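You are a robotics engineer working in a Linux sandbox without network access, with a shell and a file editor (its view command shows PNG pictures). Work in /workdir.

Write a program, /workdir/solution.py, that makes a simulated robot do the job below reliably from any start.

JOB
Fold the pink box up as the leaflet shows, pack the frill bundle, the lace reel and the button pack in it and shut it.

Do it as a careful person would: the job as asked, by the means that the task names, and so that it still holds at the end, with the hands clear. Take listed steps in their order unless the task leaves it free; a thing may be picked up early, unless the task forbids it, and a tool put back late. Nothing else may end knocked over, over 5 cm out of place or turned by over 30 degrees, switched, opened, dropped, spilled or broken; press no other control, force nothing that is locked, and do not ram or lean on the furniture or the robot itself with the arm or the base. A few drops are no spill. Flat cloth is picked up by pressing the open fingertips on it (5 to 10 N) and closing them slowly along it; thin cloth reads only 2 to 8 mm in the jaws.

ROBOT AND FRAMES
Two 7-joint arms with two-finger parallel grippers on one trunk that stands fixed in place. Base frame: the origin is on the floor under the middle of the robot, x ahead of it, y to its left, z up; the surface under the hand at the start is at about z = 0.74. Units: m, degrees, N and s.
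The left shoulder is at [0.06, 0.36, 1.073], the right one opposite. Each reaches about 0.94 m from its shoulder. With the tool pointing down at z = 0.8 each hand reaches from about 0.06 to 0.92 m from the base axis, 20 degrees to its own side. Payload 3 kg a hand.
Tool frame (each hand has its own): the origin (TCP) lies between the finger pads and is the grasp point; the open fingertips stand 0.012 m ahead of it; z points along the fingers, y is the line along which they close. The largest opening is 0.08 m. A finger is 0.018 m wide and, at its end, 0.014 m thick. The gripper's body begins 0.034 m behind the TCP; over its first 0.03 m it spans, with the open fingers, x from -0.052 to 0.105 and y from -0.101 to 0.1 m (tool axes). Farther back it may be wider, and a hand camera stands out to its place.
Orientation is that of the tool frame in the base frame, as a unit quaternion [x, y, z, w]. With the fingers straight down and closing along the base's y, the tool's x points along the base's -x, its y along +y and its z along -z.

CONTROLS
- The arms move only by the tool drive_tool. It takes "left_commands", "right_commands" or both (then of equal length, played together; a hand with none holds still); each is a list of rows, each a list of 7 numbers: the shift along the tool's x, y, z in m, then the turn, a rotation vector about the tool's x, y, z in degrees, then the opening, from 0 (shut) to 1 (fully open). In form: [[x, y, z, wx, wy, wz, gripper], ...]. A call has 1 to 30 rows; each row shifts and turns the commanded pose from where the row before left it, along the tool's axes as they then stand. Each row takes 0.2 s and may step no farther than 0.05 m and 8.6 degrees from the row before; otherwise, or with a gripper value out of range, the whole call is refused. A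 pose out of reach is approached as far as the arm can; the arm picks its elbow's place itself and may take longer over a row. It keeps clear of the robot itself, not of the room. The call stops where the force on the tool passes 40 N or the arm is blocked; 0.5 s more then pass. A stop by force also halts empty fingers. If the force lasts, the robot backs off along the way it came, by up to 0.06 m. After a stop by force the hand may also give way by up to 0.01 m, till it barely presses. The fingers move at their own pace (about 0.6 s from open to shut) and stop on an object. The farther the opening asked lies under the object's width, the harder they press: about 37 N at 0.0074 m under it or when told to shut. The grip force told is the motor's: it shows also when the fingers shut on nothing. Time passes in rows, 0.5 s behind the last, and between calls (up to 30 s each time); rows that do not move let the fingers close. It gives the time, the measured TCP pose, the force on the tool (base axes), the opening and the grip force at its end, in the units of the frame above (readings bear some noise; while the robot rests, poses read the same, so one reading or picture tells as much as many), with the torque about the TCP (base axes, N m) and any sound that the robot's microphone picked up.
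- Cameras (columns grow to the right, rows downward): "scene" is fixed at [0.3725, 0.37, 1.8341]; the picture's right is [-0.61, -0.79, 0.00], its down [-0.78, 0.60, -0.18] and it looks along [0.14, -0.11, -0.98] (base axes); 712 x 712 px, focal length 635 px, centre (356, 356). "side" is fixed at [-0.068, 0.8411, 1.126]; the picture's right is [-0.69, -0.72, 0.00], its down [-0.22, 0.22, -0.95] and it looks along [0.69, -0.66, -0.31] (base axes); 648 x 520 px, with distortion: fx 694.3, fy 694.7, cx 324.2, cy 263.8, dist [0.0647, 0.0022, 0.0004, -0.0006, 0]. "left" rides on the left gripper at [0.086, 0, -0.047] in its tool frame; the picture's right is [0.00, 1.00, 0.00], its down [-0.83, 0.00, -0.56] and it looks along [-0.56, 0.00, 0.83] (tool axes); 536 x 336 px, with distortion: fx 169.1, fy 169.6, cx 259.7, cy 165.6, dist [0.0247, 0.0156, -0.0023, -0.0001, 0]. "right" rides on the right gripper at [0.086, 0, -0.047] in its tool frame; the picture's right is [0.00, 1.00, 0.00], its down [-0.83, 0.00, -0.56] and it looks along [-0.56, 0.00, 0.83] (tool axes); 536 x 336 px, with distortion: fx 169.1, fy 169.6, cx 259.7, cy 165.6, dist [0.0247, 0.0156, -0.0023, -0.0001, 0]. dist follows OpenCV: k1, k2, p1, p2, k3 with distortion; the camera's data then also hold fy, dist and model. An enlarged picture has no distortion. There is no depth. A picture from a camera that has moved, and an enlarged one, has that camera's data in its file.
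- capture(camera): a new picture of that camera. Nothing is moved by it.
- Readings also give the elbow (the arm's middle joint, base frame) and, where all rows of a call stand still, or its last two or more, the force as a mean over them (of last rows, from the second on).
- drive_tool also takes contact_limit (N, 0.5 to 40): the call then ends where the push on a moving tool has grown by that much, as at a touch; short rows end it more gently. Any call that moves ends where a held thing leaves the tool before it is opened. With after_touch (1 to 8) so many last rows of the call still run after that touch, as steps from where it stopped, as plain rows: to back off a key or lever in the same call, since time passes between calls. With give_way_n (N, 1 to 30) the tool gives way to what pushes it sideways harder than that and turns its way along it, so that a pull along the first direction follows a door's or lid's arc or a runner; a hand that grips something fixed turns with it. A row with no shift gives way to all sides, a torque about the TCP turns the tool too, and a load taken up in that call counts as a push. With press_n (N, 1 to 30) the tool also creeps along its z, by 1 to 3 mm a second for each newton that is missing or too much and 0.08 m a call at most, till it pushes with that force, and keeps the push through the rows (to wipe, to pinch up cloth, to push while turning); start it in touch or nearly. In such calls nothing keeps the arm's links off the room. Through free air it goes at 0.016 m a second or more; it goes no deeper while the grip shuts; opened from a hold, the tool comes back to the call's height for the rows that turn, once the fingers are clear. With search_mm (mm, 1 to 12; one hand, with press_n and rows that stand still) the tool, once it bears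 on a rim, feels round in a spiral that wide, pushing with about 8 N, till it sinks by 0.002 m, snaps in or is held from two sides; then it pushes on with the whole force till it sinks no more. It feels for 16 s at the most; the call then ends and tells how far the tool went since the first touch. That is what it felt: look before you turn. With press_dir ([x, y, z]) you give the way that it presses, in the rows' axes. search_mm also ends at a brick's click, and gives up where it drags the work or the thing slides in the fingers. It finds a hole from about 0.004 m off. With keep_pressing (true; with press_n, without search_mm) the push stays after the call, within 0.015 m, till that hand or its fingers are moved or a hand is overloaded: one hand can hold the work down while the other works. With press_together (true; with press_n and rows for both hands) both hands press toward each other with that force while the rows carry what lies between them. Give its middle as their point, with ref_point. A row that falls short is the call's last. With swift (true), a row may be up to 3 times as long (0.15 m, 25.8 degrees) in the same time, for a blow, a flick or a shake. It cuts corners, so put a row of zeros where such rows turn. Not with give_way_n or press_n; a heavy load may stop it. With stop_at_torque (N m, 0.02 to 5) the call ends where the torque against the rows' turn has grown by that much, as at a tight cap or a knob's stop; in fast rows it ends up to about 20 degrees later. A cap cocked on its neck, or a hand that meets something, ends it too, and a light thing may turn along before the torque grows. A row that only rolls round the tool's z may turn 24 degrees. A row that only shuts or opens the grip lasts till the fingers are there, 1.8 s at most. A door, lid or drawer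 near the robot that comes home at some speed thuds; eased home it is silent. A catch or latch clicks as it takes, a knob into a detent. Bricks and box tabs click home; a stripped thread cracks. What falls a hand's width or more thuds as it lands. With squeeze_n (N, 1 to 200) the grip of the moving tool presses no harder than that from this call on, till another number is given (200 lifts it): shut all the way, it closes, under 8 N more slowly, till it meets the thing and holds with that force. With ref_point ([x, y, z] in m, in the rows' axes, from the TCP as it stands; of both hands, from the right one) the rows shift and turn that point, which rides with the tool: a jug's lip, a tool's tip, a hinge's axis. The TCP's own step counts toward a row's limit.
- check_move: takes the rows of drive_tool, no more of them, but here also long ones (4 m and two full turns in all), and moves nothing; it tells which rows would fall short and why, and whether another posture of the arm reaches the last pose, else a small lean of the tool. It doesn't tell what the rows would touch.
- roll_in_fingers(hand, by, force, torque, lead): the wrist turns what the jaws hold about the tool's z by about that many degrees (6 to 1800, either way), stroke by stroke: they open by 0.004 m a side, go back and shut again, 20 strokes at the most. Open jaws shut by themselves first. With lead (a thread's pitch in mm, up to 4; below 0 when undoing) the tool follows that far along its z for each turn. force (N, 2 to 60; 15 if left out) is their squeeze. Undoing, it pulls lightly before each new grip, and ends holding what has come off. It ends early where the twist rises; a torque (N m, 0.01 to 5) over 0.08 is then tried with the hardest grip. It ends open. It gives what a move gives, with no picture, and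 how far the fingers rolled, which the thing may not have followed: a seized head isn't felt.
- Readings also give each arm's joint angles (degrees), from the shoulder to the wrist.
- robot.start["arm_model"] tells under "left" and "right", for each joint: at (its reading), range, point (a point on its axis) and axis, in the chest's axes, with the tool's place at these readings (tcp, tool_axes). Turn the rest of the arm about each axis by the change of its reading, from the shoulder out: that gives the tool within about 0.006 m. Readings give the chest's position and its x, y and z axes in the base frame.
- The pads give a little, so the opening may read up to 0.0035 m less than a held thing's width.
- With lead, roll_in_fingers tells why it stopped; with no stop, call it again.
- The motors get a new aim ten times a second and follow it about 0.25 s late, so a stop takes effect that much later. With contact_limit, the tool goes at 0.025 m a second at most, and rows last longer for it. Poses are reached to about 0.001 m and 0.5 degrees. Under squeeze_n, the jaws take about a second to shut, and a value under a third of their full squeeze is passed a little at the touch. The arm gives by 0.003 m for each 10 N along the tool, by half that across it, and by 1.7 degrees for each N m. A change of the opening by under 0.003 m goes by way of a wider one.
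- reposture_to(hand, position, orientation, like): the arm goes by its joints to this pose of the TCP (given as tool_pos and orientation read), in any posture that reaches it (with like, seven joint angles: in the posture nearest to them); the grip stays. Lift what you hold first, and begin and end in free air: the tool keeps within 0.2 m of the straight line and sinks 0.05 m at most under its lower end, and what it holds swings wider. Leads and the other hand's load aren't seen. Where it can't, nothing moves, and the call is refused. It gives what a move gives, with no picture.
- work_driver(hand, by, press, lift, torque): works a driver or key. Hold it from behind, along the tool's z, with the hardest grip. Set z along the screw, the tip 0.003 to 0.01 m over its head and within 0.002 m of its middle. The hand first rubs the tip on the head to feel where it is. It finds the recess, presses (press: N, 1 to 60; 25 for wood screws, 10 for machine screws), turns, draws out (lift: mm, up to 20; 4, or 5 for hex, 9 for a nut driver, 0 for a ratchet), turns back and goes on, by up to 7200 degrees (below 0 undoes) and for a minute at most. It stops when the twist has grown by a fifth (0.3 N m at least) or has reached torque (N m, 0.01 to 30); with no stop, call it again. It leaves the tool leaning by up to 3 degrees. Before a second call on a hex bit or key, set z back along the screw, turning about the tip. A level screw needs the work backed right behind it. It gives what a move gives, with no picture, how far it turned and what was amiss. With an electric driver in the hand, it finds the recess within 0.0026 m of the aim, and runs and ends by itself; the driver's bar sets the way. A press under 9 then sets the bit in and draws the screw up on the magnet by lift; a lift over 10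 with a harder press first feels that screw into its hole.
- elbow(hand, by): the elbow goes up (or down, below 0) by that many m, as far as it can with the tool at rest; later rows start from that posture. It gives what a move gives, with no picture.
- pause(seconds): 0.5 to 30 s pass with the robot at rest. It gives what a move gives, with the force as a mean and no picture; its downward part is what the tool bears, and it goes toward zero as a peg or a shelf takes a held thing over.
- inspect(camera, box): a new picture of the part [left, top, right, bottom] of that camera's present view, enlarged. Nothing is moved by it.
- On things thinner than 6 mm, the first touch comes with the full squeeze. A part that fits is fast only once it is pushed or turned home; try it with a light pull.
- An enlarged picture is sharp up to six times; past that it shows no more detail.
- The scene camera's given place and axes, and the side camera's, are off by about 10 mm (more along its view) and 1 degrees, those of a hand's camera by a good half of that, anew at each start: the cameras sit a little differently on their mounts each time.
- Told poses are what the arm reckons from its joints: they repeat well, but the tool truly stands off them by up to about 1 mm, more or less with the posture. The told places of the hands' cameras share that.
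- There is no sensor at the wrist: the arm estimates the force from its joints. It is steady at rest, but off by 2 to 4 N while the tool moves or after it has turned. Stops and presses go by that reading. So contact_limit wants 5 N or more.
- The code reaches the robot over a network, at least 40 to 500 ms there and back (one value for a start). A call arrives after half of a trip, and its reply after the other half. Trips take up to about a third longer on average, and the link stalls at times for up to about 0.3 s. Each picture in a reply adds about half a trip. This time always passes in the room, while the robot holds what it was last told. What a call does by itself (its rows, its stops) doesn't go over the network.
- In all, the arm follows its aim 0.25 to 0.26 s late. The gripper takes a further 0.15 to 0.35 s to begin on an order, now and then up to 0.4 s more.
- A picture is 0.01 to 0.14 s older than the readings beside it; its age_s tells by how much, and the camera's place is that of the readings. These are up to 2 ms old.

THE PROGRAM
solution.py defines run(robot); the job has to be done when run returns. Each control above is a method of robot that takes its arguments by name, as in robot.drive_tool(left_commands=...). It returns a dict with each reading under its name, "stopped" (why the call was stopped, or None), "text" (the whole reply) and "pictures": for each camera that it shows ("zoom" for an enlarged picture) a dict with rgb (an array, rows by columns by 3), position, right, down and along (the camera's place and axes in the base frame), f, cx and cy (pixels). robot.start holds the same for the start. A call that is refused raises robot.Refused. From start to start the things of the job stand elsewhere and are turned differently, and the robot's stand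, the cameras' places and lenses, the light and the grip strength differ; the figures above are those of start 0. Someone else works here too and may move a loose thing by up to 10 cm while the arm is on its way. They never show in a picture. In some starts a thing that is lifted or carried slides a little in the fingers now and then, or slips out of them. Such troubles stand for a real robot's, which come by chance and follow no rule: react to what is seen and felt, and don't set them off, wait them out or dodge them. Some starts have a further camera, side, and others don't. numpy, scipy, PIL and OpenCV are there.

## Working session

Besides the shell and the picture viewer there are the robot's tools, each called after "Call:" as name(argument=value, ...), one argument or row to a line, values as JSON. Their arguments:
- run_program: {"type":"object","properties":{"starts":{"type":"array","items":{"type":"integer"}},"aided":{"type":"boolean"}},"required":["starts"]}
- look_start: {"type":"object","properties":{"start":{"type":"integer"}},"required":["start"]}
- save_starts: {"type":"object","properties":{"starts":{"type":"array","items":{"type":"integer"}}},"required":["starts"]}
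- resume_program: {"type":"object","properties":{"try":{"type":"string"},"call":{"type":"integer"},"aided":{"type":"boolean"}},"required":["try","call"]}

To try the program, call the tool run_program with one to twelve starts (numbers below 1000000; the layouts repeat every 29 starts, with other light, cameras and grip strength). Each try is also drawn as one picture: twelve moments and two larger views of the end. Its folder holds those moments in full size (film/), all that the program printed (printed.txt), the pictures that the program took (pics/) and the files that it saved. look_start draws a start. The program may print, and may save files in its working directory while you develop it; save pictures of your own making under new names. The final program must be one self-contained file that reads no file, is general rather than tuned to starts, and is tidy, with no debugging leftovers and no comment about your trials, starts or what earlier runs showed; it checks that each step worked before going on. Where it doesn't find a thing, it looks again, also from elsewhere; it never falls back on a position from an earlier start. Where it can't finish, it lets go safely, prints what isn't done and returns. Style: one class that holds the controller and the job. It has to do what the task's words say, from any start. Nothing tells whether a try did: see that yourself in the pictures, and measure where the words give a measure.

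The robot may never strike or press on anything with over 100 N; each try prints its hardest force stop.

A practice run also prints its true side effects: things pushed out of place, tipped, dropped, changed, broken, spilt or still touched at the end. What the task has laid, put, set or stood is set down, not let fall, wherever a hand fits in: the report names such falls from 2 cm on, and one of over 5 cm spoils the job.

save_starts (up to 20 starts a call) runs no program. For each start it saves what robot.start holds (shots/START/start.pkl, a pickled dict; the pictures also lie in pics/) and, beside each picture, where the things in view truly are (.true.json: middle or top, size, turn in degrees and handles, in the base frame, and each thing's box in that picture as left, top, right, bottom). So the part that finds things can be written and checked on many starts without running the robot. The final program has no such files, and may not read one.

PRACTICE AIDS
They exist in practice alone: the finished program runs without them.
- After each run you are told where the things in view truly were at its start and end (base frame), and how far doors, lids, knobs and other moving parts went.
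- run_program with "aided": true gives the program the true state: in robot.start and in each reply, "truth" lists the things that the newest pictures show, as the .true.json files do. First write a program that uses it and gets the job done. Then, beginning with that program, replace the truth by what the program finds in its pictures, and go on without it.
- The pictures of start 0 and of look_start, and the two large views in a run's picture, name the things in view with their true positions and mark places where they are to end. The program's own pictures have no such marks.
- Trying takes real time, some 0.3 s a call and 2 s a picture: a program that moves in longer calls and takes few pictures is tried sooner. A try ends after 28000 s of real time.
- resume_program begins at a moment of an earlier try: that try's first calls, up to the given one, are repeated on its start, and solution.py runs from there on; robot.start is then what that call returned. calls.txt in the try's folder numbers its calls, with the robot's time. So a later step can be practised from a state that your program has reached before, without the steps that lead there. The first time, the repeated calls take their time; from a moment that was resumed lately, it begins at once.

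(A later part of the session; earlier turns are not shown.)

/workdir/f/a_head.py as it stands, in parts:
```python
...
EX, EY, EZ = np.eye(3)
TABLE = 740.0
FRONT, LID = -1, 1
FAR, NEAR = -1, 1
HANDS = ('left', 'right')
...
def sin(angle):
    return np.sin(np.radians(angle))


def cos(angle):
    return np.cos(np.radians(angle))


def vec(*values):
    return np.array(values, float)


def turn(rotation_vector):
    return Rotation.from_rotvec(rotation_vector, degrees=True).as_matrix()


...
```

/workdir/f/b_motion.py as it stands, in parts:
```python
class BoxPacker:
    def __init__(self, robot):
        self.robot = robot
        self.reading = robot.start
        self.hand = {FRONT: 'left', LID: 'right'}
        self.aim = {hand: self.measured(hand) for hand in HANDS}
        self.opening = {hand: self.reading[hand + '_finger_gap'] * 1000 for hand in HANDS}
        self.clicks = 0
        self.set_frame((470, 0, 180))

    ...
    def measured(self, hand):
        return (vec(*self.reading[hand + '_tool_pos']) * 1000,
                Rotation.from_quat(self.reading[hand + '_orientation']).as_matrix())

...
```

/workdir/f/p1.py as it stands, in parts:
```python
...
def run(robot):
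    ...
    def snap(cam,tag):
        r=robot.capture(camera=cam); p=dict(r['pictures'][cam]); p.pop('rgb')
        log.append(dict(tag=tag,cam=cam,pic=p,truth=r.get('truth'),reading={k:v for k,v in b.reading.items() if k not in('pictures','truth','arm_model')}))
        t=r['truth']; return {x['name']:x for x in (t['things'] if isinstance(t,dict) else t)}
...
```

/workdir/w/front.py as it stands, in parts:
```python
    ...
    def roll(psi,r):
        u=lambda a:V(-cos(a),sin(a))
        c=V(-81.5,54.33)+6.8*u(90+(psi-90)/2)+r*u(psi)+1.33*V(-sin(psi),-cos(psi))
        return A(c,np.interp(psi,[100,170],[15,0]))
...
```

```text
truly, parts that move: pink box right side turns from 90 (shut) to 0 (open) degrees: 0 at the start, 0 to 0 on the way, 0 at the end; pink box right front ear turns from 90 (shut) to 0 (open) degrees: -0 at the start, -0 to -0 on the way, -0 at the end; pink box right back ear turns from 90 (shut) to 0 (open) degrees: 0 at the start, 0 to 0 on the way, 0 at the end; pink box inner wall turns from 90 (shut) to 0 (open) degrees: -0 at the start, -0 to -0 on the way, -0 at the end; pink box left front ear turns from 90 (shut) to 0 (open) degrees: -0 at the start, -0 to -0 on the way, -0 at the end; pink box wall top turns from 90 (shut) to 0 (open) degrees: -0 at the start, -0 to -0 on the way, -0 at the end; pink box right lid wing turns from 90 (shut) to 0 (open) degrees: 0 at the start, 0 to 0 on the way, 0 at the end; pink box front wall turns from 90 (shut) to 0 (open) degrees: -0 at the start, -0 to -0 on the way, -0 at the end
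[  2 -21 -14 142  -8  72  -8] [-12 -20  -1 142  -3  72 -11]
[ 25  -5   2 144   0  41 -64] [ 13  -7  10 146   2  41 -69]

start 17: the program ran to its end; ended at 11 s after 10 calls; force stops 0; side effects: none; picture: runs/033_start17/film.png
truly, at the start (base frame, m): pink box middle [0.494, 0.089, 0.741], turned -175.0 degrees; frill bundle middle [0.465, 0.439, 0.75], turned -7.0 degrees; pink box inside top [0.494, 0.087, 0.743], turned -175.0 degrees; lace reel middle [0.533, -0.47, 0.75], turned 80.0 degrees; button pack middle [0.352, -0.351, 0.75], turned 75.0 degrees; pink box lid flap middle [0.523, -0.22, 0.741], turned to 0.0 degrees (shut 90.0, open 0.0); pink box lid middle [0.514, -0.122, 0.741], turned to 0.0 degrees (shut 90.0, open 0.0); pink box left lid wing middle [0.631, -0.114, 0.741], turned to 0.0 degrees (shut 90.0, open 0.0); yellow t-shirt middle [0.672, -0.494, 0.748], its own corners (two of the hem, then the upper outer ends) [[0.738, -0.373, 0.742], [0.731, -0.375, 0.756], [0.809, -0.475, 0.749], [0.818, -0.485, 0.75]], the middle of its top edge [0.576, -0.397, 0.763], 32% lying open; pink box left front ear middle [0.611, 0.208, 0.741], turned to -0.0 degrees (shut 90.0, open 0.0); pink box inner wall middle [0.478, 0.255, 0.741], turned to -0.0 degrees (shut 90.0, open 0.0); pink box wall top middle [0.481, 0.226, 0.741], turned to -0.0 degrees (shut 90.0, open 0.0); pink box front wall middle [0.484, 0.196, 0.741], turned to -0.0 degrees (shut 90.0, open 0.0); pink box right lid wing middle [0.397, -0.136, 0.741], turned to 0.0 degrees (shut 90.0, open 0.0); pink box left side middle [0.622, 0.101, 0.741], turned to 0.0 degrees (shut 90.0, open 0.0); pink scarf middle [0.695, 0.458, 0.758], its own corners [[0.734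, 0.433, 0.741], [0.795, 0.54, 0.741], [0.6, 0.551, 0.741], [0.566, 0.391, 0.741]], 37% lying open
truly, at the end (base frame, m): pink box middle [0.494, 0.089, 0.741], turned -175.0 degrees; frill bundle middle [0.465, 0.439, 0.75], turned -7.0 degrees; pink box inside top [0.494, 0.087, 0.743], turned -175.0 degrees; lace reel middle [0.533, -0.47, 0.75], turned 80.0 degrees; button pack middle [0.352, -0.351, 0.75], turned 75.0 degrees; pink box front wall middle [0.484, 0.196, 0.741], turned to -0.0 degrees (shut 90.0, open 0.0); pink box lid middle [0.514, -0.122, 0.741], turned to 0.0 degrees (shut 90.0, open 0.0); pink box wall top middle [0.481, 0.226, 0.741], turned to -0.0 degrees (shut 90.0, open 0.0); pink box inner wall middle [0.478, 0.255, 0.741], turned to -0.0 degrees (shut 90.0, open 0.0); pink box lid flap middle [0.523, -0.22, 0.741], turned to 0.0 degrees (shut 90.0, open 0.0); pink box right lid wing middle [0.397, -0.136, 0.741], turned to 0.0 degrees (shut 90.0, open 0.0); pink box left front ear middle [0.611, 0.208, 0.741], turned to -0.0 degrees (shut 90.0, open 0.0); pink box back wall middle [0.504, -0.019, 0.741], turned to -0.0 degrees (shut 90.0, open 0.0); pink box left lid wing middle [0.631, -0.114, 0.741], turned to 0.0 degrees (shut 90.0, open 0.0); pink box right front ear middle [0.356, 0.184, 0.741], turned to -0.0 degrees (shut 90.0, open 0.0); pink box left side middle [0.622, 0.101, 0.741], turned to 0.0 degrees (shut 90.0, open 0.0)
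truly, parts that move: pink box lid flap turns from 90 (shut) to 0 (open) degrees: 0 at the start, 0 to 0 on the way, 0 at the end; pink box lid turns from 90 (shut) to 0 (open) degrees: 0 at the start, 0 to 0 on the way, 0 at the end; pink box left lid wing turns from 90 (shut) to 0 (open) degrees: 0 at the start, 0 to 0 on the way, 0 at the end; pink box left front ear turns from 90 (shut) to 0 (open) degrees: -0 at the start, -0 to -0 on the way, -0 at the end; pink box inner wall turns from 90 (shut) to 0 (open) degrees: -0 at the start, -0 to -0 on the way, -0 at the end; pink box wall top turns from 90 (shut) to 0 (open) degrees: -0 at the start, -0 to -0 on the way, -0 at the end; pink box front wall turns from 90 (shut) to 0 (open) degrees: -0 at the start, -0 to -0 on the way, -0 at the end; pink box right lid wing turns from 90 (shut) to 0 (open) degrees: 0 at the start, 0 to 0 on the way, 0 at the end
[ -6 -20  -6 142  -5  72 -10] [ -5 -20  -7 142  -5  72  -9]
[ 14  -3   7 141   0  42 -69] [ 15   0  11 138   0  42 -64]

start 20: the program ran to its end; ended at 9 s after 10 calls; force stops 0; side effects: none; picture: runs/033_start20/film.png
truly, at the start (base frame, m): pink box middle [0.426, 0.13, 0.741], turned -160.0 degrees; frill bundle middle [0.494, 0.364, 0.75], turned 103.0 degrees; pink box inside top [0.427, 0.129, 0.743], turned -160.0 degrees; lace reel middle [0.596, -0.277, 0.75], turned -36.0 degrees; button pack middle [0.466, -0.29, 0.75], turned 88.0 degrees; pink box lid flap middle [0.533, -0.16, 0.741], turned to 0.0 degrees (shut 90.0, open 0.0); pink box lid middle [0.499, -0.068, 0.741], turned to 0.0 degrees (shut 90.0, open 0.0); box leaflet middle [0.744, 0.097, 0.873], turned -86.0 degrees; pink box left front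 ear middle [0.509, 0.276, 0.741], turned to -0.0 degrees (shut 90.0, open 0.0); pink box left side middle [0.546, 0.175, 0.741], turned to 0.0 degrees (shut 90.0, open 0.0); pink box right lid wing middle [0.39, -0.112, 0.741], turned to 0.0 degrees (shut 90.0, open 0.0); pink box left lid wing middle [0.61, -0.03, 0.741], turned to 0.0 degrees (shut 90.0, open 0.0); pink box back wall middle [0.463, 0.029, 0.741], turned to -0.0 degrees (shut 90.0, open 0.0); pink box left back ear middle [0.583, 0.074, 0.741], turned to 0.0 degrees (shut 90.0, open 0.0); pink box right back ear middle [0.343, -0.015, 0.741], turned to 0.0 degrees (shut 90.0, open 0.0); pink scarf middle [0.695, 0.508, 0.758], its own corners [[0.734, 0.483, 0.741], [0.795, 0.59, 0.741], [0.6, 0.601, 0.741], [0.566, 0.441, 0.741]], 37% lying open
truly, at the end (base frame, m): pink box middle [0.426, 0.13, 0.741], turned -160.0 degrees; frill bundle middle [0.494, 0.364, 0.75], turned 103.0 degrees; pink box inside top [0.427, 0.129, 0.743], turned -160.0 degrees; lace reel middle [0.596, -0.277, 0.75], turned -36.0 degrees; button pack middle [0.466, -0.29, 0.75], turned 88.0 degrees; pink box lid middle [0.499, -0.068, 0.741], turned to 0.0 degrees (shut 90.0, open 0.0); pink box left front ear middle [0.509, 0.276, 0.741], turned to -0.0 degrees (shut 90.0, open 0.0); pink box right lid wing middle [0.39, -0.112, 0.741], turned to 0.0 degrees (shut 90.0, open 0.0); pink box lid flap middle [0.533, -0.16, 0.741], turned to 0.0 degrees (shut 90.0, open 0.0); pink box front wall middle [0.389, 0.232, 0.741], turned to -0.0 degrees (shut 90.0, open 0.0); pink box wall top middle [0.378, 0.26, 0.741], turned to -0.0 degrees (shut 90.0, open 0.0); pink box left side middle [0.546, 0.175, 0.741], turned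 to 0.0 degrees (shut 90.0, open 0.0); pink box inner wall middle [0.368, 0.288, 0.741], turned to -0.0 degrees (shut 90.0, open 0.0); pink box back wall middle [0.463, 0.029, 0.741], turned to -0.0 degrees (shut 90.0, open 0.0); pink box right back ear middle [0.343, -0.015, 0.741], turned to 0.0 degrees (shut 90.0, open 0.0); pink box left lid wing middle [0.61, -0.03, 0.741], turned to 0.0 degrees (shut 90.0, open 0.0)
truly, parts that move: pink box lid flap turns from 90 (shut) to 0 (open) degrees: 0 at the start, 0 to 0 on the way, 0 at the end; pink box lid turns from 90 (shut) to 0 (open) degrees: 0 at the start, 0 to 0 on the way, 0 at the end; pink box left front ear turns from 90 (shut) to 0 (open) degrees: -0 at the start, -0 to -0 on the way, -0 at the end; pink box left side turns from 90 (shut) to 0 (open) degrees: 0 at the start, 0 to 0 on the way, 0 at the end; pink box right lid wing turns from 90 (shut) to 0 (open) degrees: 0 at the start, 0 to 0 on the way, 0 at the end; pink box left lid wing turns from 90 (shut) to 0 (open) degrees: 0 at the start, 0 to 0 on the way, 0 at the end; pink box back wall turns from 90 (shut) to 0 (open) degrees: -0 at the start, -0 to -0 on the way, -0 at the end; pink box left back ear turns from 90 (shut) to 0 (open) degrees: 0 at the start, 0 to 0 on the way, 0 at the end
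[ -6 -21  -6 142  -5  72  -9] [  1 -21 -13 142  -7  72  -8]
[ 18 -10  -1 149   0  41 -72] [ 23  -1   9 139   1  42 -59]

start 25: the program ran to its end; ended at 12 s after 10 calls; force stops 0; side effects: none; picture: runs/033_start25/film.png
truly, at the start (base frame, m): pink box middle [0.686, 0.084, 0.741], turned 170.0 degrees; frill bundle middle [0.619, 0.407, 0.75], turned -171.0 degrees; pink box inside top [0.685, 0.083, 0.743], turned 170.0 degrees; lace reel middle [0.651, -0.43, 0.75], turned 176.0 degrees; button pack middle [0.493, -0.326, 0.75], turned -15.0 degrees; pink box right side middle [0.559, 0.106, 0.741], turned to 0.0 degrees (shut 90.0, open 0.0); pink box right front ear middle [0.578, 0.212, 0.741], turned to -0.0 degrees (shut 90.0, open 0.0); pink box lid flap middle [0.633, -0.221, 0.741], turned to 0.0 degrees (shut 90.0, open 0.0); pink box right back ear middle [0.541, 0.0, 0.741], turned to 0.0 degrees (shut 90.0, open 0.0); pink box front wall middle [0.704, 0.191, 0.741], turned to -0.0 degrees (shut 90.0, open 0.0); pink box wall top middle [0.709, 0.221, 0.741], turned to -0.0 degrees (shut 90.0, open 0.0); pink box lid middle [0.65, -0.124, 0.741], turned to 0.0 degrees (shut 90.0, open 0.0); pink box inner wall middle [0.714, 0.249, 0.741], turned to -0.0 degrees (shut 90.0, open 0.0); pink box right lid wing middle [0.533, -0.107, 0.741], turned to 0.0 degrees (shut 90.0, open 0.0); pink box back wall middle [0.667, -0.022, 0.741], turned to -0.0 degrees (shut 90.0, open 0.0); pink box left lid wing middle [0.765, -0.147, 0.741], turned to 0.0 degrees (shut 90.0, open 0.0)
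truly, at the end (base frame, m): pink box middle [0.686, 0.084, 0.741], turned 170.0 degrees; frill bundle middle [0.619, 0.407, 0.75], turned -171.0 degrees; pink box inside top [0.685, 0.083, 0.743], turned 170.0 degrees; lace reel middle [0.651, -0.43, 0.75], turned 176.0 degrees; button pack middle [0.493, -0.326, 0.75], turned -15.0 degrees; pink box right front ear middle [0.578, 0.212, 0.741], turned to -0.0 degrees (shut 90.0, open 0.0); pink box lid middle [0.65, -0.124, 0.741], turned to 0.0 degrees (shut 90.0, open 0.0); pink box lid flap middle [0.633, -0.221, 0.741], turned to 0.0 degrees (shut 90.0, open 0.0); pink box right lid wing middle [0.533, -0.107, 0.741], turned to 0.0 degrees (shut 90.0, open 0.0); pink box right side middle [0.559, 0.106, 0.741], turned to 0.0 degrees (shut 90.0, open 0.0); pink box front wall middle [0.704, 0.191, 0.741], turned to -0.0 degrees (shut 90.0, open 0.0); pink box wall top middle [0.709, 0.221, 0.741], turned to -0.0 degrees (shut 90.0, open 0.0); pink box inner wall middle [0.714, 0.249, 0.741], turned to -0.0 degrees (shut 90.0, open 0.0); pink box back wall middle [0.667, -0.022, 0.741], turned to -0.0 degrees (shut 90.0, open 0.0); pink box left lid wing middle [0.765, -0.147, 0.741], turned to 0.0 degrees (shut 90.0, open 0.0); pink box right back ear middle [0.541, 0.0, 0.741], turned to 0.0 degrees (shut 90.0, open 0.0)
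truly, parts that move: pink box right side turns from 90 (shut) to 0 (open) degrees: 0 at the start, 0 to 0 on the way, 0 at the end; pink box right front ear turns from 90 (shut) to 0 (open) degrees: -0 at the start, -0 to -0 on the way, -0 at the end; pink box lid flap turns from 90 (shut) to 0 (open) degrees: 0 at the start, 0 to 0 on the way, 0 at the end; pink box right back ear turns from 90 (shut) to 0 (open) degrees: 0 at the start, 0 to 0 on the way, 0 at the end; pink box front wall turns from 90 (shut) to 0 (open) degrees: -0 at the start, -0 to -0 on the way, -0 at the end; pink box wall top turns from 90 (shut) to 0 (open) degrees: -0 at the start, -0 to -0 on the way, -0 at the end; pink box lid turns from 90 (shut) to 0 (open) degrees: 0 at the start, 0 to 0 on the way, 0 at the end; pink box inner wall turns from 90 (shut) to 0 (open) degrees: -0 at the start, -0 to -0 on the way, -0 at the end
[  3 -21 -14 142  -8  72  -6] [ -5 -20  -7 142  -5  72  -9]
[ 11  12   7 122  -2  46 -71] [  4  14  17 120  -6  47 -66]

start 28: the program ran to its end; ended at 10 s after 10 calls; force stops 0; side effects: none; picture: runs/033_start28/film.png
truly, at the start (base frame, m): pink box middle [0.511, 0.177, 0.741], turned -168.0 degrees; frill bundle middle [0.444, 0.42, 0.75], turned 11.0 degrees; pink box inside top [0.511, 0.175, 0.743], turned -168.0 degrees; lace reel middle [0.365, -0.267, 0.75], turned -53.0 degrees; button pack middle [0.317, -0.103, 0.75], turned -152.0 degrees; pink box lid flap middle [0.574, -0.127, 0.741], turned to 0.0 degrees (shut 90.0, open 0.0); pink box lid middle [0.554, -0.03, 0.741], turned to 0.0 degrees (shut 90.0, open 0.0); pink box right lid wing middle [0.44, -0.057, 0.741], turned to 0.0 degrees (shut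 90.0, open 0.0); pink box front wall middle [0.489, 0.283, 0.741], turned to -0.0 degrees (shut 90.0, open 0.0); pink box wall top middle [0.482, 0.312, 0.741], turned to -0.0 degrees (shut 90.0, open 0.0); pink box inner wall middle [0.476, 0.341, 0.741], turned to -0.0 degrees (shut 90.0, open 0.0); pink box back wall middle [0.533, 0.071, 0.741], turned to -0.0 degrees (shut 90.0, open 0.0); pink box left lid wing middle [0.669, -0.009, 0.741], turned to 0.0 degrees (shut 90.0, open 0.0); pink box right back ear middle [0.407, 0.045, 0.741], turned to 0.0 degrees (shut 90.0, open 0.0); pink box left front ear middle [0.614, 0.308, 0.741], turned to -0.0 degrees (shut 90.0, open 0.0); pink box left side middle [0.636, 0.203, 0.741], turned to 0.0 degrees (shut 90.0, open 0.0)
truly, at the end (base frame, m): pink box middle [0.511, 0.177, 0.741], turned -168.0 degrees; frill bundle middle [0.444, 0.42, 0.75], turned 11.0 degrees; pink box inside top [0.511, 0.175, 0.743], turned -168.0 degrees; lace reel middle [0.365, -0.267, 0.75], turned -53.0 degrees; button pack middle [0.317, -0.103, 0.75], turned -152.0 degrees; pink box front wall middle [0.489, 0.283, 0.741], turned to -0.0 degrees (shut 90.0, open 0.0); pink box lid middle [0.554, -0.03, 0.741], turned to 0.0 degrees (shut 90.0, open 0.0); pink box wall top middle [0.482, 0.312, 0.741], turned to -0.0 degrees (shut 90.0, open 0.0); pink box inner wall middle [0.476, 0.341, 0.741], turned to -0.0 degrees (shut 90.0, open 0.0); pink box lid flap middle [0.574, -0.127, 0.741], turned to 0.0 degrees (shut 90.0, open 0.0); pink box right lid wing middle [0.44, -0.057, 0.741], turned to 0.0 degrees (shut 90.0, open 0.0); pink box left front ear middle [0.614, 0.308, 0.741], turned to -0.0 degrees (shut 90.0, open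 0.0); pink box back wall middle [0.533, 0.071, 0.741], turned to -0.0 degrees (shut 90.0, open 0.0); pink box left side middle [0.636, 0.203, 0.741], turned to 0.0 degrees (shut 90.0, open 0.0); pink box left lid wing middle [0.669, -0.009, 0.741], turned to 0.0 degrees (shut 90.0, open 0.0); pink box right back ear middle [0.407, 0.045, 0.741], turned to 0.0 degrees (shut 90.0, open 0.0)
truly, parts that move: pink box lid flap turns from 90 (shut) to 0 (open) degrees: 0 at the start, 0 to 0 on the way, 0 at the end; pink box lid turns from 90 (shut) to 0 (open) degrees: 0 at the start, 0 to 0 on the way, 0 at the end; pink box right lid wing turns from 90 (shut) to 0 (open) degrees: 0 at the start, 0 to 0 on the way, 0 at the end; pink box front wall turns from 90 (shut) to 0 (open) degrees: -0 at the start, -0 to -0 on the way, -0 at the end; pink box wall top turns from 90 (shut) to 0 (open) degrees: -0 at the start, -0 to -0 on the way, -0 at the end; pink box inner wall turns from 90 (shut) to 0 (open) degrees: -0 at the start, -0 to -0 on the way, -0 at the end; pink box back wall turns from 90 (shut) to 0 (open) degrees: -0 at the start, -0 to -0 on the way, -0 at the end; pink box left lid wing turns from 90 (shut) to 0 (open) degrees: 0 at the start, 0 to 0 on the way, 0 at the end
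[ -5 -20  -7 142  -5  72  -9] [  5 -21 -17 142  -8  72  -6]
[ 11  -2  -1 141   0  41 -80] [ 20  10  13 125  -3  45 -55]
```

```bash
cd /workdir
cat > f/data.py <<'E'
import glob,pickle,numpy as np
from PIL import Image
def load(run):
    log=pickle.load(open(run+'/log.pkl','rb'))
    fs=[f for f in sorted(glob.glob(run+'/pics/*.png')) if not f.split('/')[-1].startswith('000')]
    assert len(fs)==len(log),(len(fs),len(log))
    for e,f in zip(log,fs):
        e['pic']['rgb']=np.array(Image.open(f).convert('RGB')); t=e['truth']
        e['T']={x['name']:x for x in ((t['things'] if isinstance(t,dict) else t) or [])}
    return log
E
python3 - <<'E'
import sys; sys.path.insert(0,'f')
from data import *
import cv2
rows=[]
for name in ('frill bundle','lace reel','button pack'):
  row=[]
  for run in sorted(glob.glob('runs/033*'))[:8]:
    L=load(run); best=None
    for e in L:
        if name in e['T'] and e['cam']!='scene':
            b=e['T'][name]['box']; a=(b[2]-b[0])*(b[3]-b[1])
            if b[1]>3 and b[0]>3 and b[2]<533 and (best is None or a>best[0]): best=(a,e,b)
    _,e,b=best; c=((b[0]+b[2])/2,(b[1]+b[3])/2); h=max(b[2]-b[0],b[3]-b[1])*0.75
    row.append(cv2.resize(cv2.getRectSubPix(e['pic']['rgb'],(int(2*h),int(2*h)),c),(200,200),interpolation=cv2.INTER_NEAREST))
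  rows.append(np.hstack(row))
Image.fromarray(np.vstack(rows)).save('w/v.png')
print(e['pic'].keys(), e['pic']['dist'], e['pic']['cx'], e['pic']['cy'],e['pic']['f'])
E
```

```text
Traceback (most recent call last):
  File "<stdin>", line 11, in <module>
KeyError: 'box'
```

View /workdir/w/v.png

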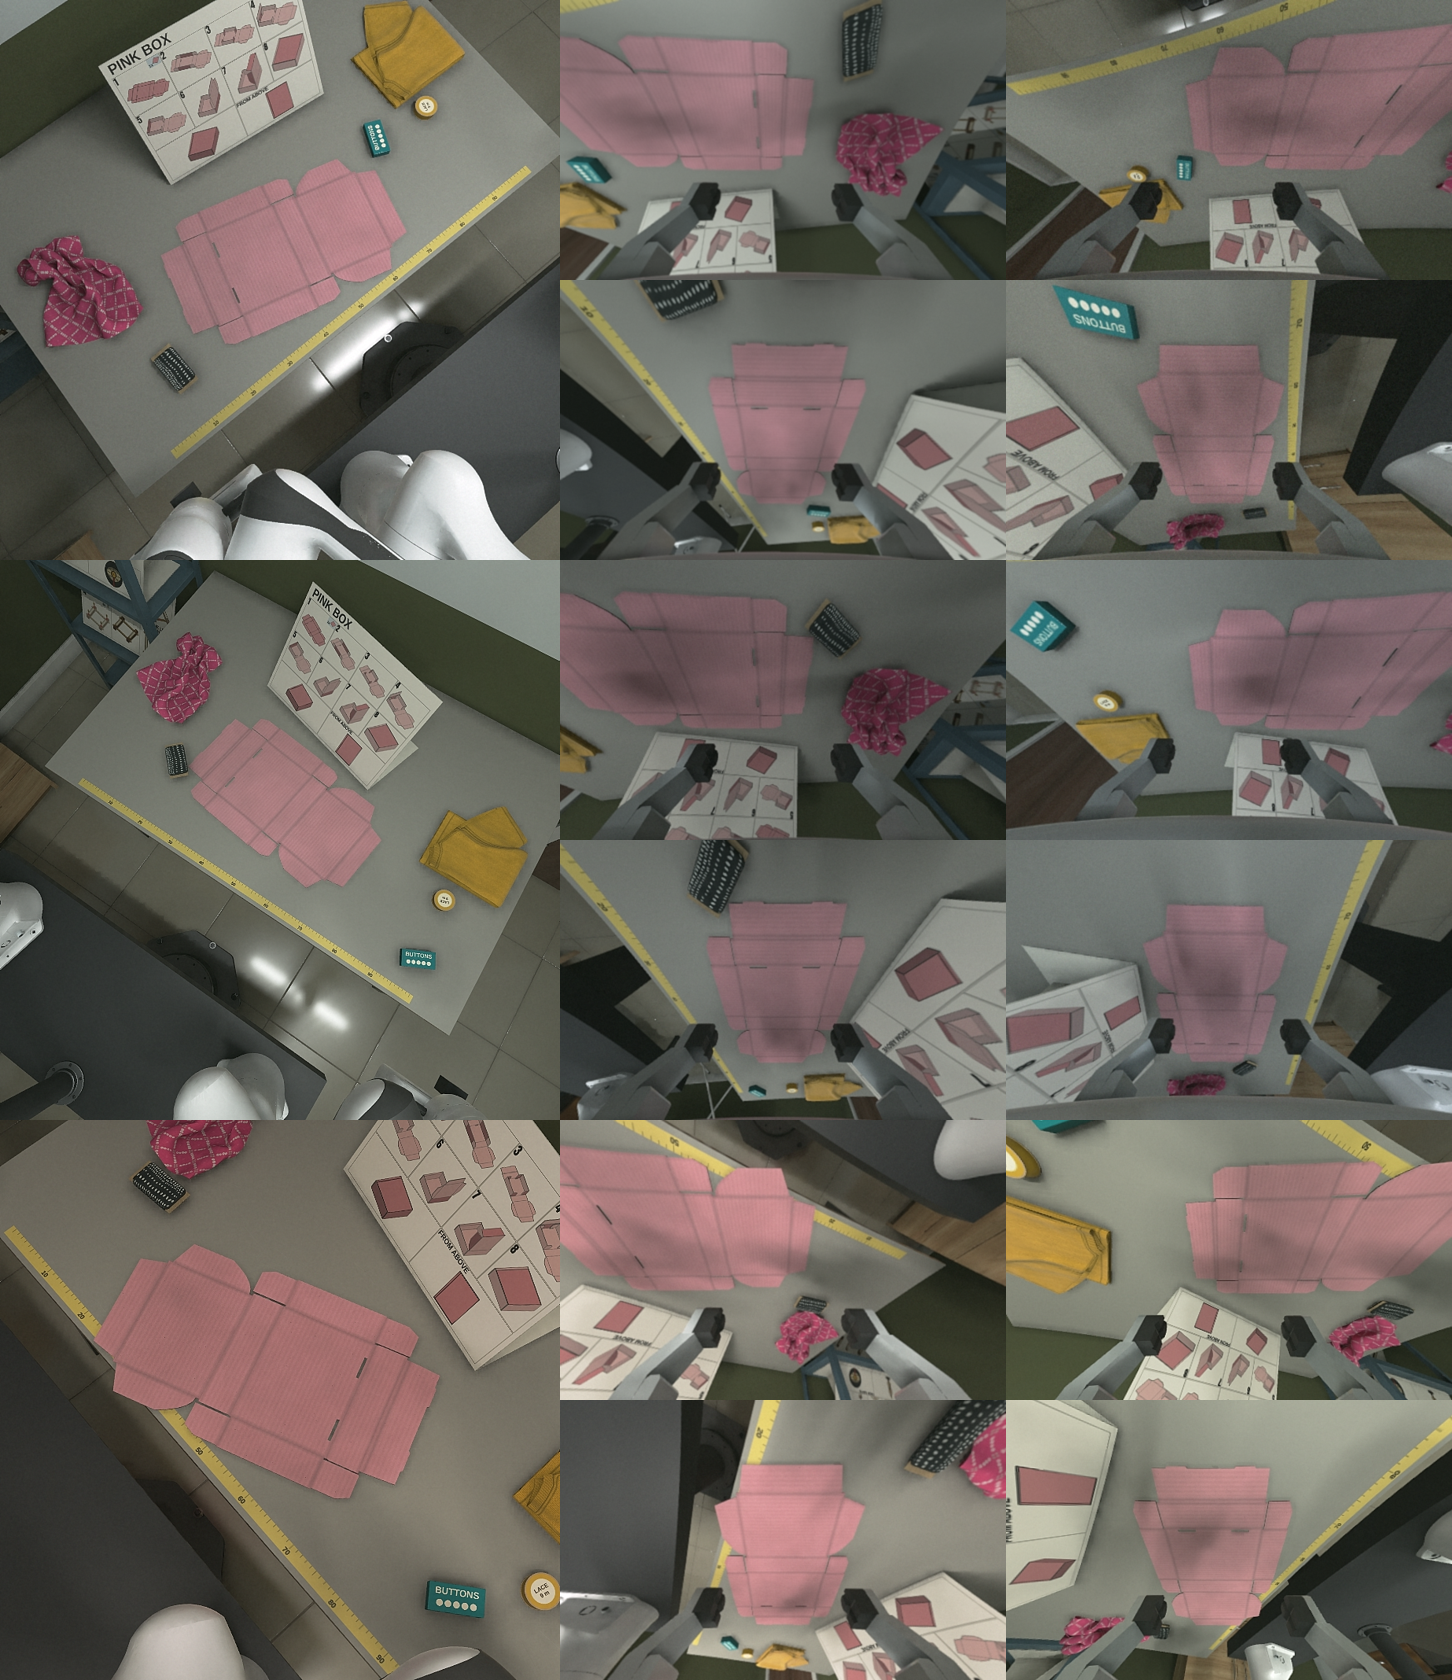

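```bash
cd /workdir && cat > f/a2_model.py <<'E'

def mirrored(half):
    return half + [(-x, y) for x, y in reversed(half)]


def blank_panels():
    """Each panel of the flat blank: its parent, a point on its crease, the way out from there, its outline."""
    panels = {
        'base': (None, (0, 0), (0, 0), mirrored([(101.5, -81.5), (101.5, 81.5)])),
        'front wall': ('base', (0, -81.5), (0, -1), mirrored([(102.2, -134.5), (102.2, -81.5)])),
        'wall top': ('front wall', (0, -134.5), (0, -1), mirrored([(98, -141.3), (98, -134.5)])),
        'inner wall': ('wall top', (0, -141.3), (0, -1), mirrored(
            [(38, -191.4), (39, -194.4), (72, -194.4), (73, -191.4), (94.6, -191.4), (98, -141.3)])),
        'back wall': ('base', (0, 81.5), (0, 1), mirrored([(100.7, 81.5), (100.7, 134.7)])),
        'lid': ('back wall', (0, 134.7), (0, 1), mirrored([(97.2, 134.7), (97.2, 287.7)])),
        'flap': ('lid', (0, 287.7), (0, 1), mirrored([(91.3, 287.7), (79.3, 332)])),
    }
    wing = [(97.2, 141.7), (105, 143.2), (112, 148), (123.2, 159.2), (132, 173), (140.8, 190.2), (140.8, 263), (97.2, 281)]
    ear = [(104.2, 78.3), (104.2, 137.8), (141.3, 137.8), (151.3, 117.8), (151.3, 78.3)]
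    for side in (FAR, NEAR):
        wall = [(101.5, -78.3), (153.4, -78.3), (153.4, 78.3), (101.5, 78.3)]
        panels['side', side] = 'base', (side * 101.5, 0), (side, 0), vec(*wall) * (side, 1)
        panels['wing', side] = 'lid', (side * 97.2, 0), (side, 0), vec(*wing) * (side, 1)
        for end in (FRONT, LID):
            panels['ear', side, end] = ('side', side), (0, end * 78.3), (0, end), vec(*ear) * (side, end)
    return panels


def spaced(outline, spacing):
    """Points along a closed outline, its corners among them."""
    corners = vec(*outline)
    return np.vstack([np.linspace(start, end, int(np.linalg.norm(end - start) / spacing) + 1, endpoint=False)
                      for start, end in zip(corners, np.roll(corners, -1, axis=0))])


PANELS = blank_panels()
BOX = 'pink box'
ITEM_HEIGHT = 20.0
ITEMS = {'frill bundle': (100, 52), 'lace reel': (52, 52), 'button pack': (80, 40)}
ITEM_OUTLINES = {
    'frill bundle': mirrored([(44, -26), (44, 26)]),
    'lace reel': [(26 * cos(angle), 26 * sin(angle)) for angle in range(0, 360, 15)],
    'button pack': mirrored([(40, -20), (40, 20)]),
}
E
cat > f/c_vision.py <<'E'

    # ---------------------------------------------------------------- pictures

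    def take(self, camera):
        picture = self.robot.capture(camera=camera)['pictures'][camera]
        view = {'camera': camera, 'position': vec(*picture['position']) * 1000,
                'axes': vec(picture['right'], picture['down'], picture['along']),
                'focal': vec(picture['f'], picture.get('fy', picture['f'])),
                'centre': vec(picture['cx'], picture['cy']) - 0.5, 'dist': picture.get('dist', [0] * 5)}
        rgb = cv2.GaussianBlur(picture['rgb'].astype(np.float32), (0, 0), 0.7) + 1
        if camera not in self.white:
            self.white[camera] = self.table_colour(view, rgb)
        view['rgb'] = rgb / self.white[camera]
        if camera in HANDS:
            view['rgb'][self.own_fingers(view, rgb.shape[:2])] = np.nan
        return view

    def table_colour(self, view, rgb):
        spots = self.project(view, self.table_grid(10)).reshape(-1, 2)
        colours = np.column_stack([self.sample(rgb[..., channel], spots) for channel in range(3)])
        colours = colours[np.isfinite(colours[:, 0])]
        grey = colours[np.ptp(colours, axis=1) < 0.2 * colours.max(axis=1)]
        return np.median(grey[grey[:, 1] >= np.median(grey[:, 1]) * 0.8], axis=0).astype(np.float32)

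    def own_fingers(self, view, size):
        """The part of a hand camera's picture that the gripper itself fills."""
        position, axes = self.measured(view['camera'])
        half = self.reading[view['camera'] + '_finger_gap'] * 500
        parts = [[(x * wide, side * (half + y), z) for x in (-1, 1) for wide, y, z in
                  ((12, -4, 15), (12, 18, 15), (14, 31, -20), (14, 31, -36), (14, -4, -36))] for side in (-1, 1)]
        parts.append([(x, y, -31) for x in (-30, 30) for y in (-75, 75)] + [(0, y, -60) for y in (-75, 75)])
        mask = np.zeros(size, np.uint8)
        for corners in parts:
            pixels = self.project(view, position + vec(*corners) @ axes.T)
            cv2.fillConvexPoly(mask, cv2.convexHull(pixels.astype(np.int32)), 1)
        return mask > 0

    def project(self, view, points, mount=None):
        """Pixels of base-frame points; mount is the camera's shift and turn from where it is said to be."""
        mount = self.mounts[view['camera']] if mount is None else mount
        local = ((points - view['position']) @ view['axes'].T - mount[:3]) @ turn(mount[3:])
        x, y = np.moveaxis(np.clip(local[..., :2] / np.maximum(local[..., 2:], 1), -2.5, 2.5), -1, 0)
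        k1, k2, p1, p2, k3 = view['dist']
        r2 = x * x + y * y
        scale = 1 + r2 * (k1 + r2 * (k2 + r2 * k3)) + 2 * (p1 * y + p2 * x)
        return np.stack([x * scale + p2 * r2, y * scale + p1 * r2], axis=-1) * view['focal'] + view['centre']

    @staticmethod
    def sample(image, pixels):
        return ndimage.map_coordinates(image, [pixels[..., 1], pixels[..., 0]], order=1, cval=np.nan)

    @staticmethod
    def table_grid(spacing):
        x, y = np.meshgrid(np.arange(200, 900, spacing), np.arange(-750, 750, spacing), indexing='ij')
        return np.stack([x, y, np.full(x.shape, TABLE)], axis=-1)

    @staticmethod
    def likeness(view, thing):
        """From 0 to 1, how much each pixel has the thing's colour; NaN where the gripper hides the view."""
        if thing not in view:
            red, green, blue = np.moveaxis(view['rgb'], -1, 0)
            total = red + green + blue
            if thing == BOX:
                pink = (red - 2 * green + blue) / total / 0.14
                value = np.minimum(pink, 5 - 2 * pink)
            elif thing == 'lace reel':
                value = (np.minimum(red, green) - blue) / total / 0.22
            elif thing == 'button pack':
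                value = (np.minimum(green, blue) - red) / total / 0.2
            else:
                value = (2.1 - total) / 1.0 - 3 * np.abs(red - blue) / total
            view[thing] = np.clip(value, 0, 1)
        return view[thing]
E
cat > f/off.py <<'E'
# offline harness: builds a BoxPacker on logged pictures
import sys; sys.path.insert(0,'/workdir/f')
from data import *
import cv2
src=''.join(open('/workdir/f/'+f+'.py').read() for f in ('a_head','a2_model','b_motion','c_vision'))
exec(compile(src,'sol','exec'))
np.set_printoptions(precision=1,suppress=True,linewidth=200)
class Fake:
    def __init__(s,log): s.log=log; s.start=log[0]['reading']
    def capture(s,camera): return {'pictures':{camera:s.cur['pic']}}
def make(run):
    L=load(run); r=Fake(L); b=BoxPacker(r)
    def view(e):
        r.cur=e; b.reading=e['reading']; return b.take(e['cam'])
    T={}
    for e in L: T.update(e['T'])
    return b,L,view,T
def save(rows): Image.fromarray(np.vstack([np.hstack(r) for r in rows])).save('/workdir/w/v.png')
def g8(x): 
    o=np.repeat((np.nan_to_num(x)*255).astype(np.uint8)[...,None],3,-1); o[np.isnan(x)]=(0,0,120); return o
E
sed -i "s/        self.clicks = 0/        self.clicks = 0\n        self.white = {}\n        self.mounts = {camera: np.zeros(6) for camera in ('scene', *HANDS)}/" f/b_motion.py
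python3 - <<'E'
exec(open('/workdir/f/off.py').read())
rows=[[] for _ in range(6)]
for run in sorted(glob.glob('runs/033*'))[:9]:
    b,L,view,T=make(run); V=[view(e) for e in L]
    print(run,{k:v.round() for k,v in b.white.items()})
    for i,name in enumerate(ITEMS):
        c=vec(*T[name]['centre'])*1000; best=None
        for e,v in zip(L,V):
            p=b.project(v,c); d=np.linalg.norm(c-v['position'])
            if e['cam']!='scene' and 30<p[0]<500 and 30<p[1]<220 and (best is None or d<best[0]): best=d,e,v,p
        d,e,v,p=best; h=int(ITEMS[name][0]*1.9*170/((c-v['position'])@v['axes'][2]))
        crop=lambda im:cv2.resize(cv2.getRectSubPix(im,(h,h),tuple(p)),(170,170),interpolation=cv2.INTER_NEAREST)
        rows[2*i].append(crop(e['pic']['rgb'])); rows[2*i+1].append(crop(g8(b.likeness(v,name))))
save(rows)
E
```

```text
runs/033_start0 {'scene': array([119., 120., 113.], dtype=float32), 'left': array([125., 129., 123.], dtype=float32), 'right': array([103., 105.,  98.], dtype=float32)}
runs/033_start15 {'scene': array([100.,  96.,  85.], dtype=float32), 'left': array([148., 145., 133.], dtype=float32), 'right': array([130., 131., 117.], dtype=float32)}
runs/033_start17 {'scene': array([122., 120., 111.], dtype=float32), 'left': array([128., 129., 120.], dtype=float32), 'right': array([110., 107.,  98.], dtype=float32)}
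runs/033_start2 {'scene': array([117., 110.,  98.], dtype=float32), 'left': array([135., 137., 127.], dtype=float32), 'right': array([118., 117., 107.], dtype=float32)}
runs/033_start20 {'scene': array([124., 123., 113.], dtype=float32), 'left': array([135., 134., 126.], dtype=float32), 'right': array([180., 177., 166.], dtype=float32)}
runs/033_start25 {'scene': array([112., 115., 109.], dtype=float32), 'left': array([120., 120., 115.], dtype=float32), 'right': array([121., 122., 115.], dtype=float32)}
runs/033_start28 {'scene': array([109., 112., 110.], dtype=float32), 'left': array([107., 112., 111.], dtype=float32), 'right': array([125., 132., 131.], dtype=float32)}
runs/033_start6 {'scene': array([121., 131., 130.], dtype=float32), 'left': array([138., 138., 125.], dtype=float32), 'right': array([108., 110., 102.], dtype=float32)}
runs/033_start8 {'scene': array([119., 122., 116.], dtype=float32), 'left': array([110., 108., 102.], dtype=float32), 'right': array([104., 107., 100.], dtype=float32)}
```

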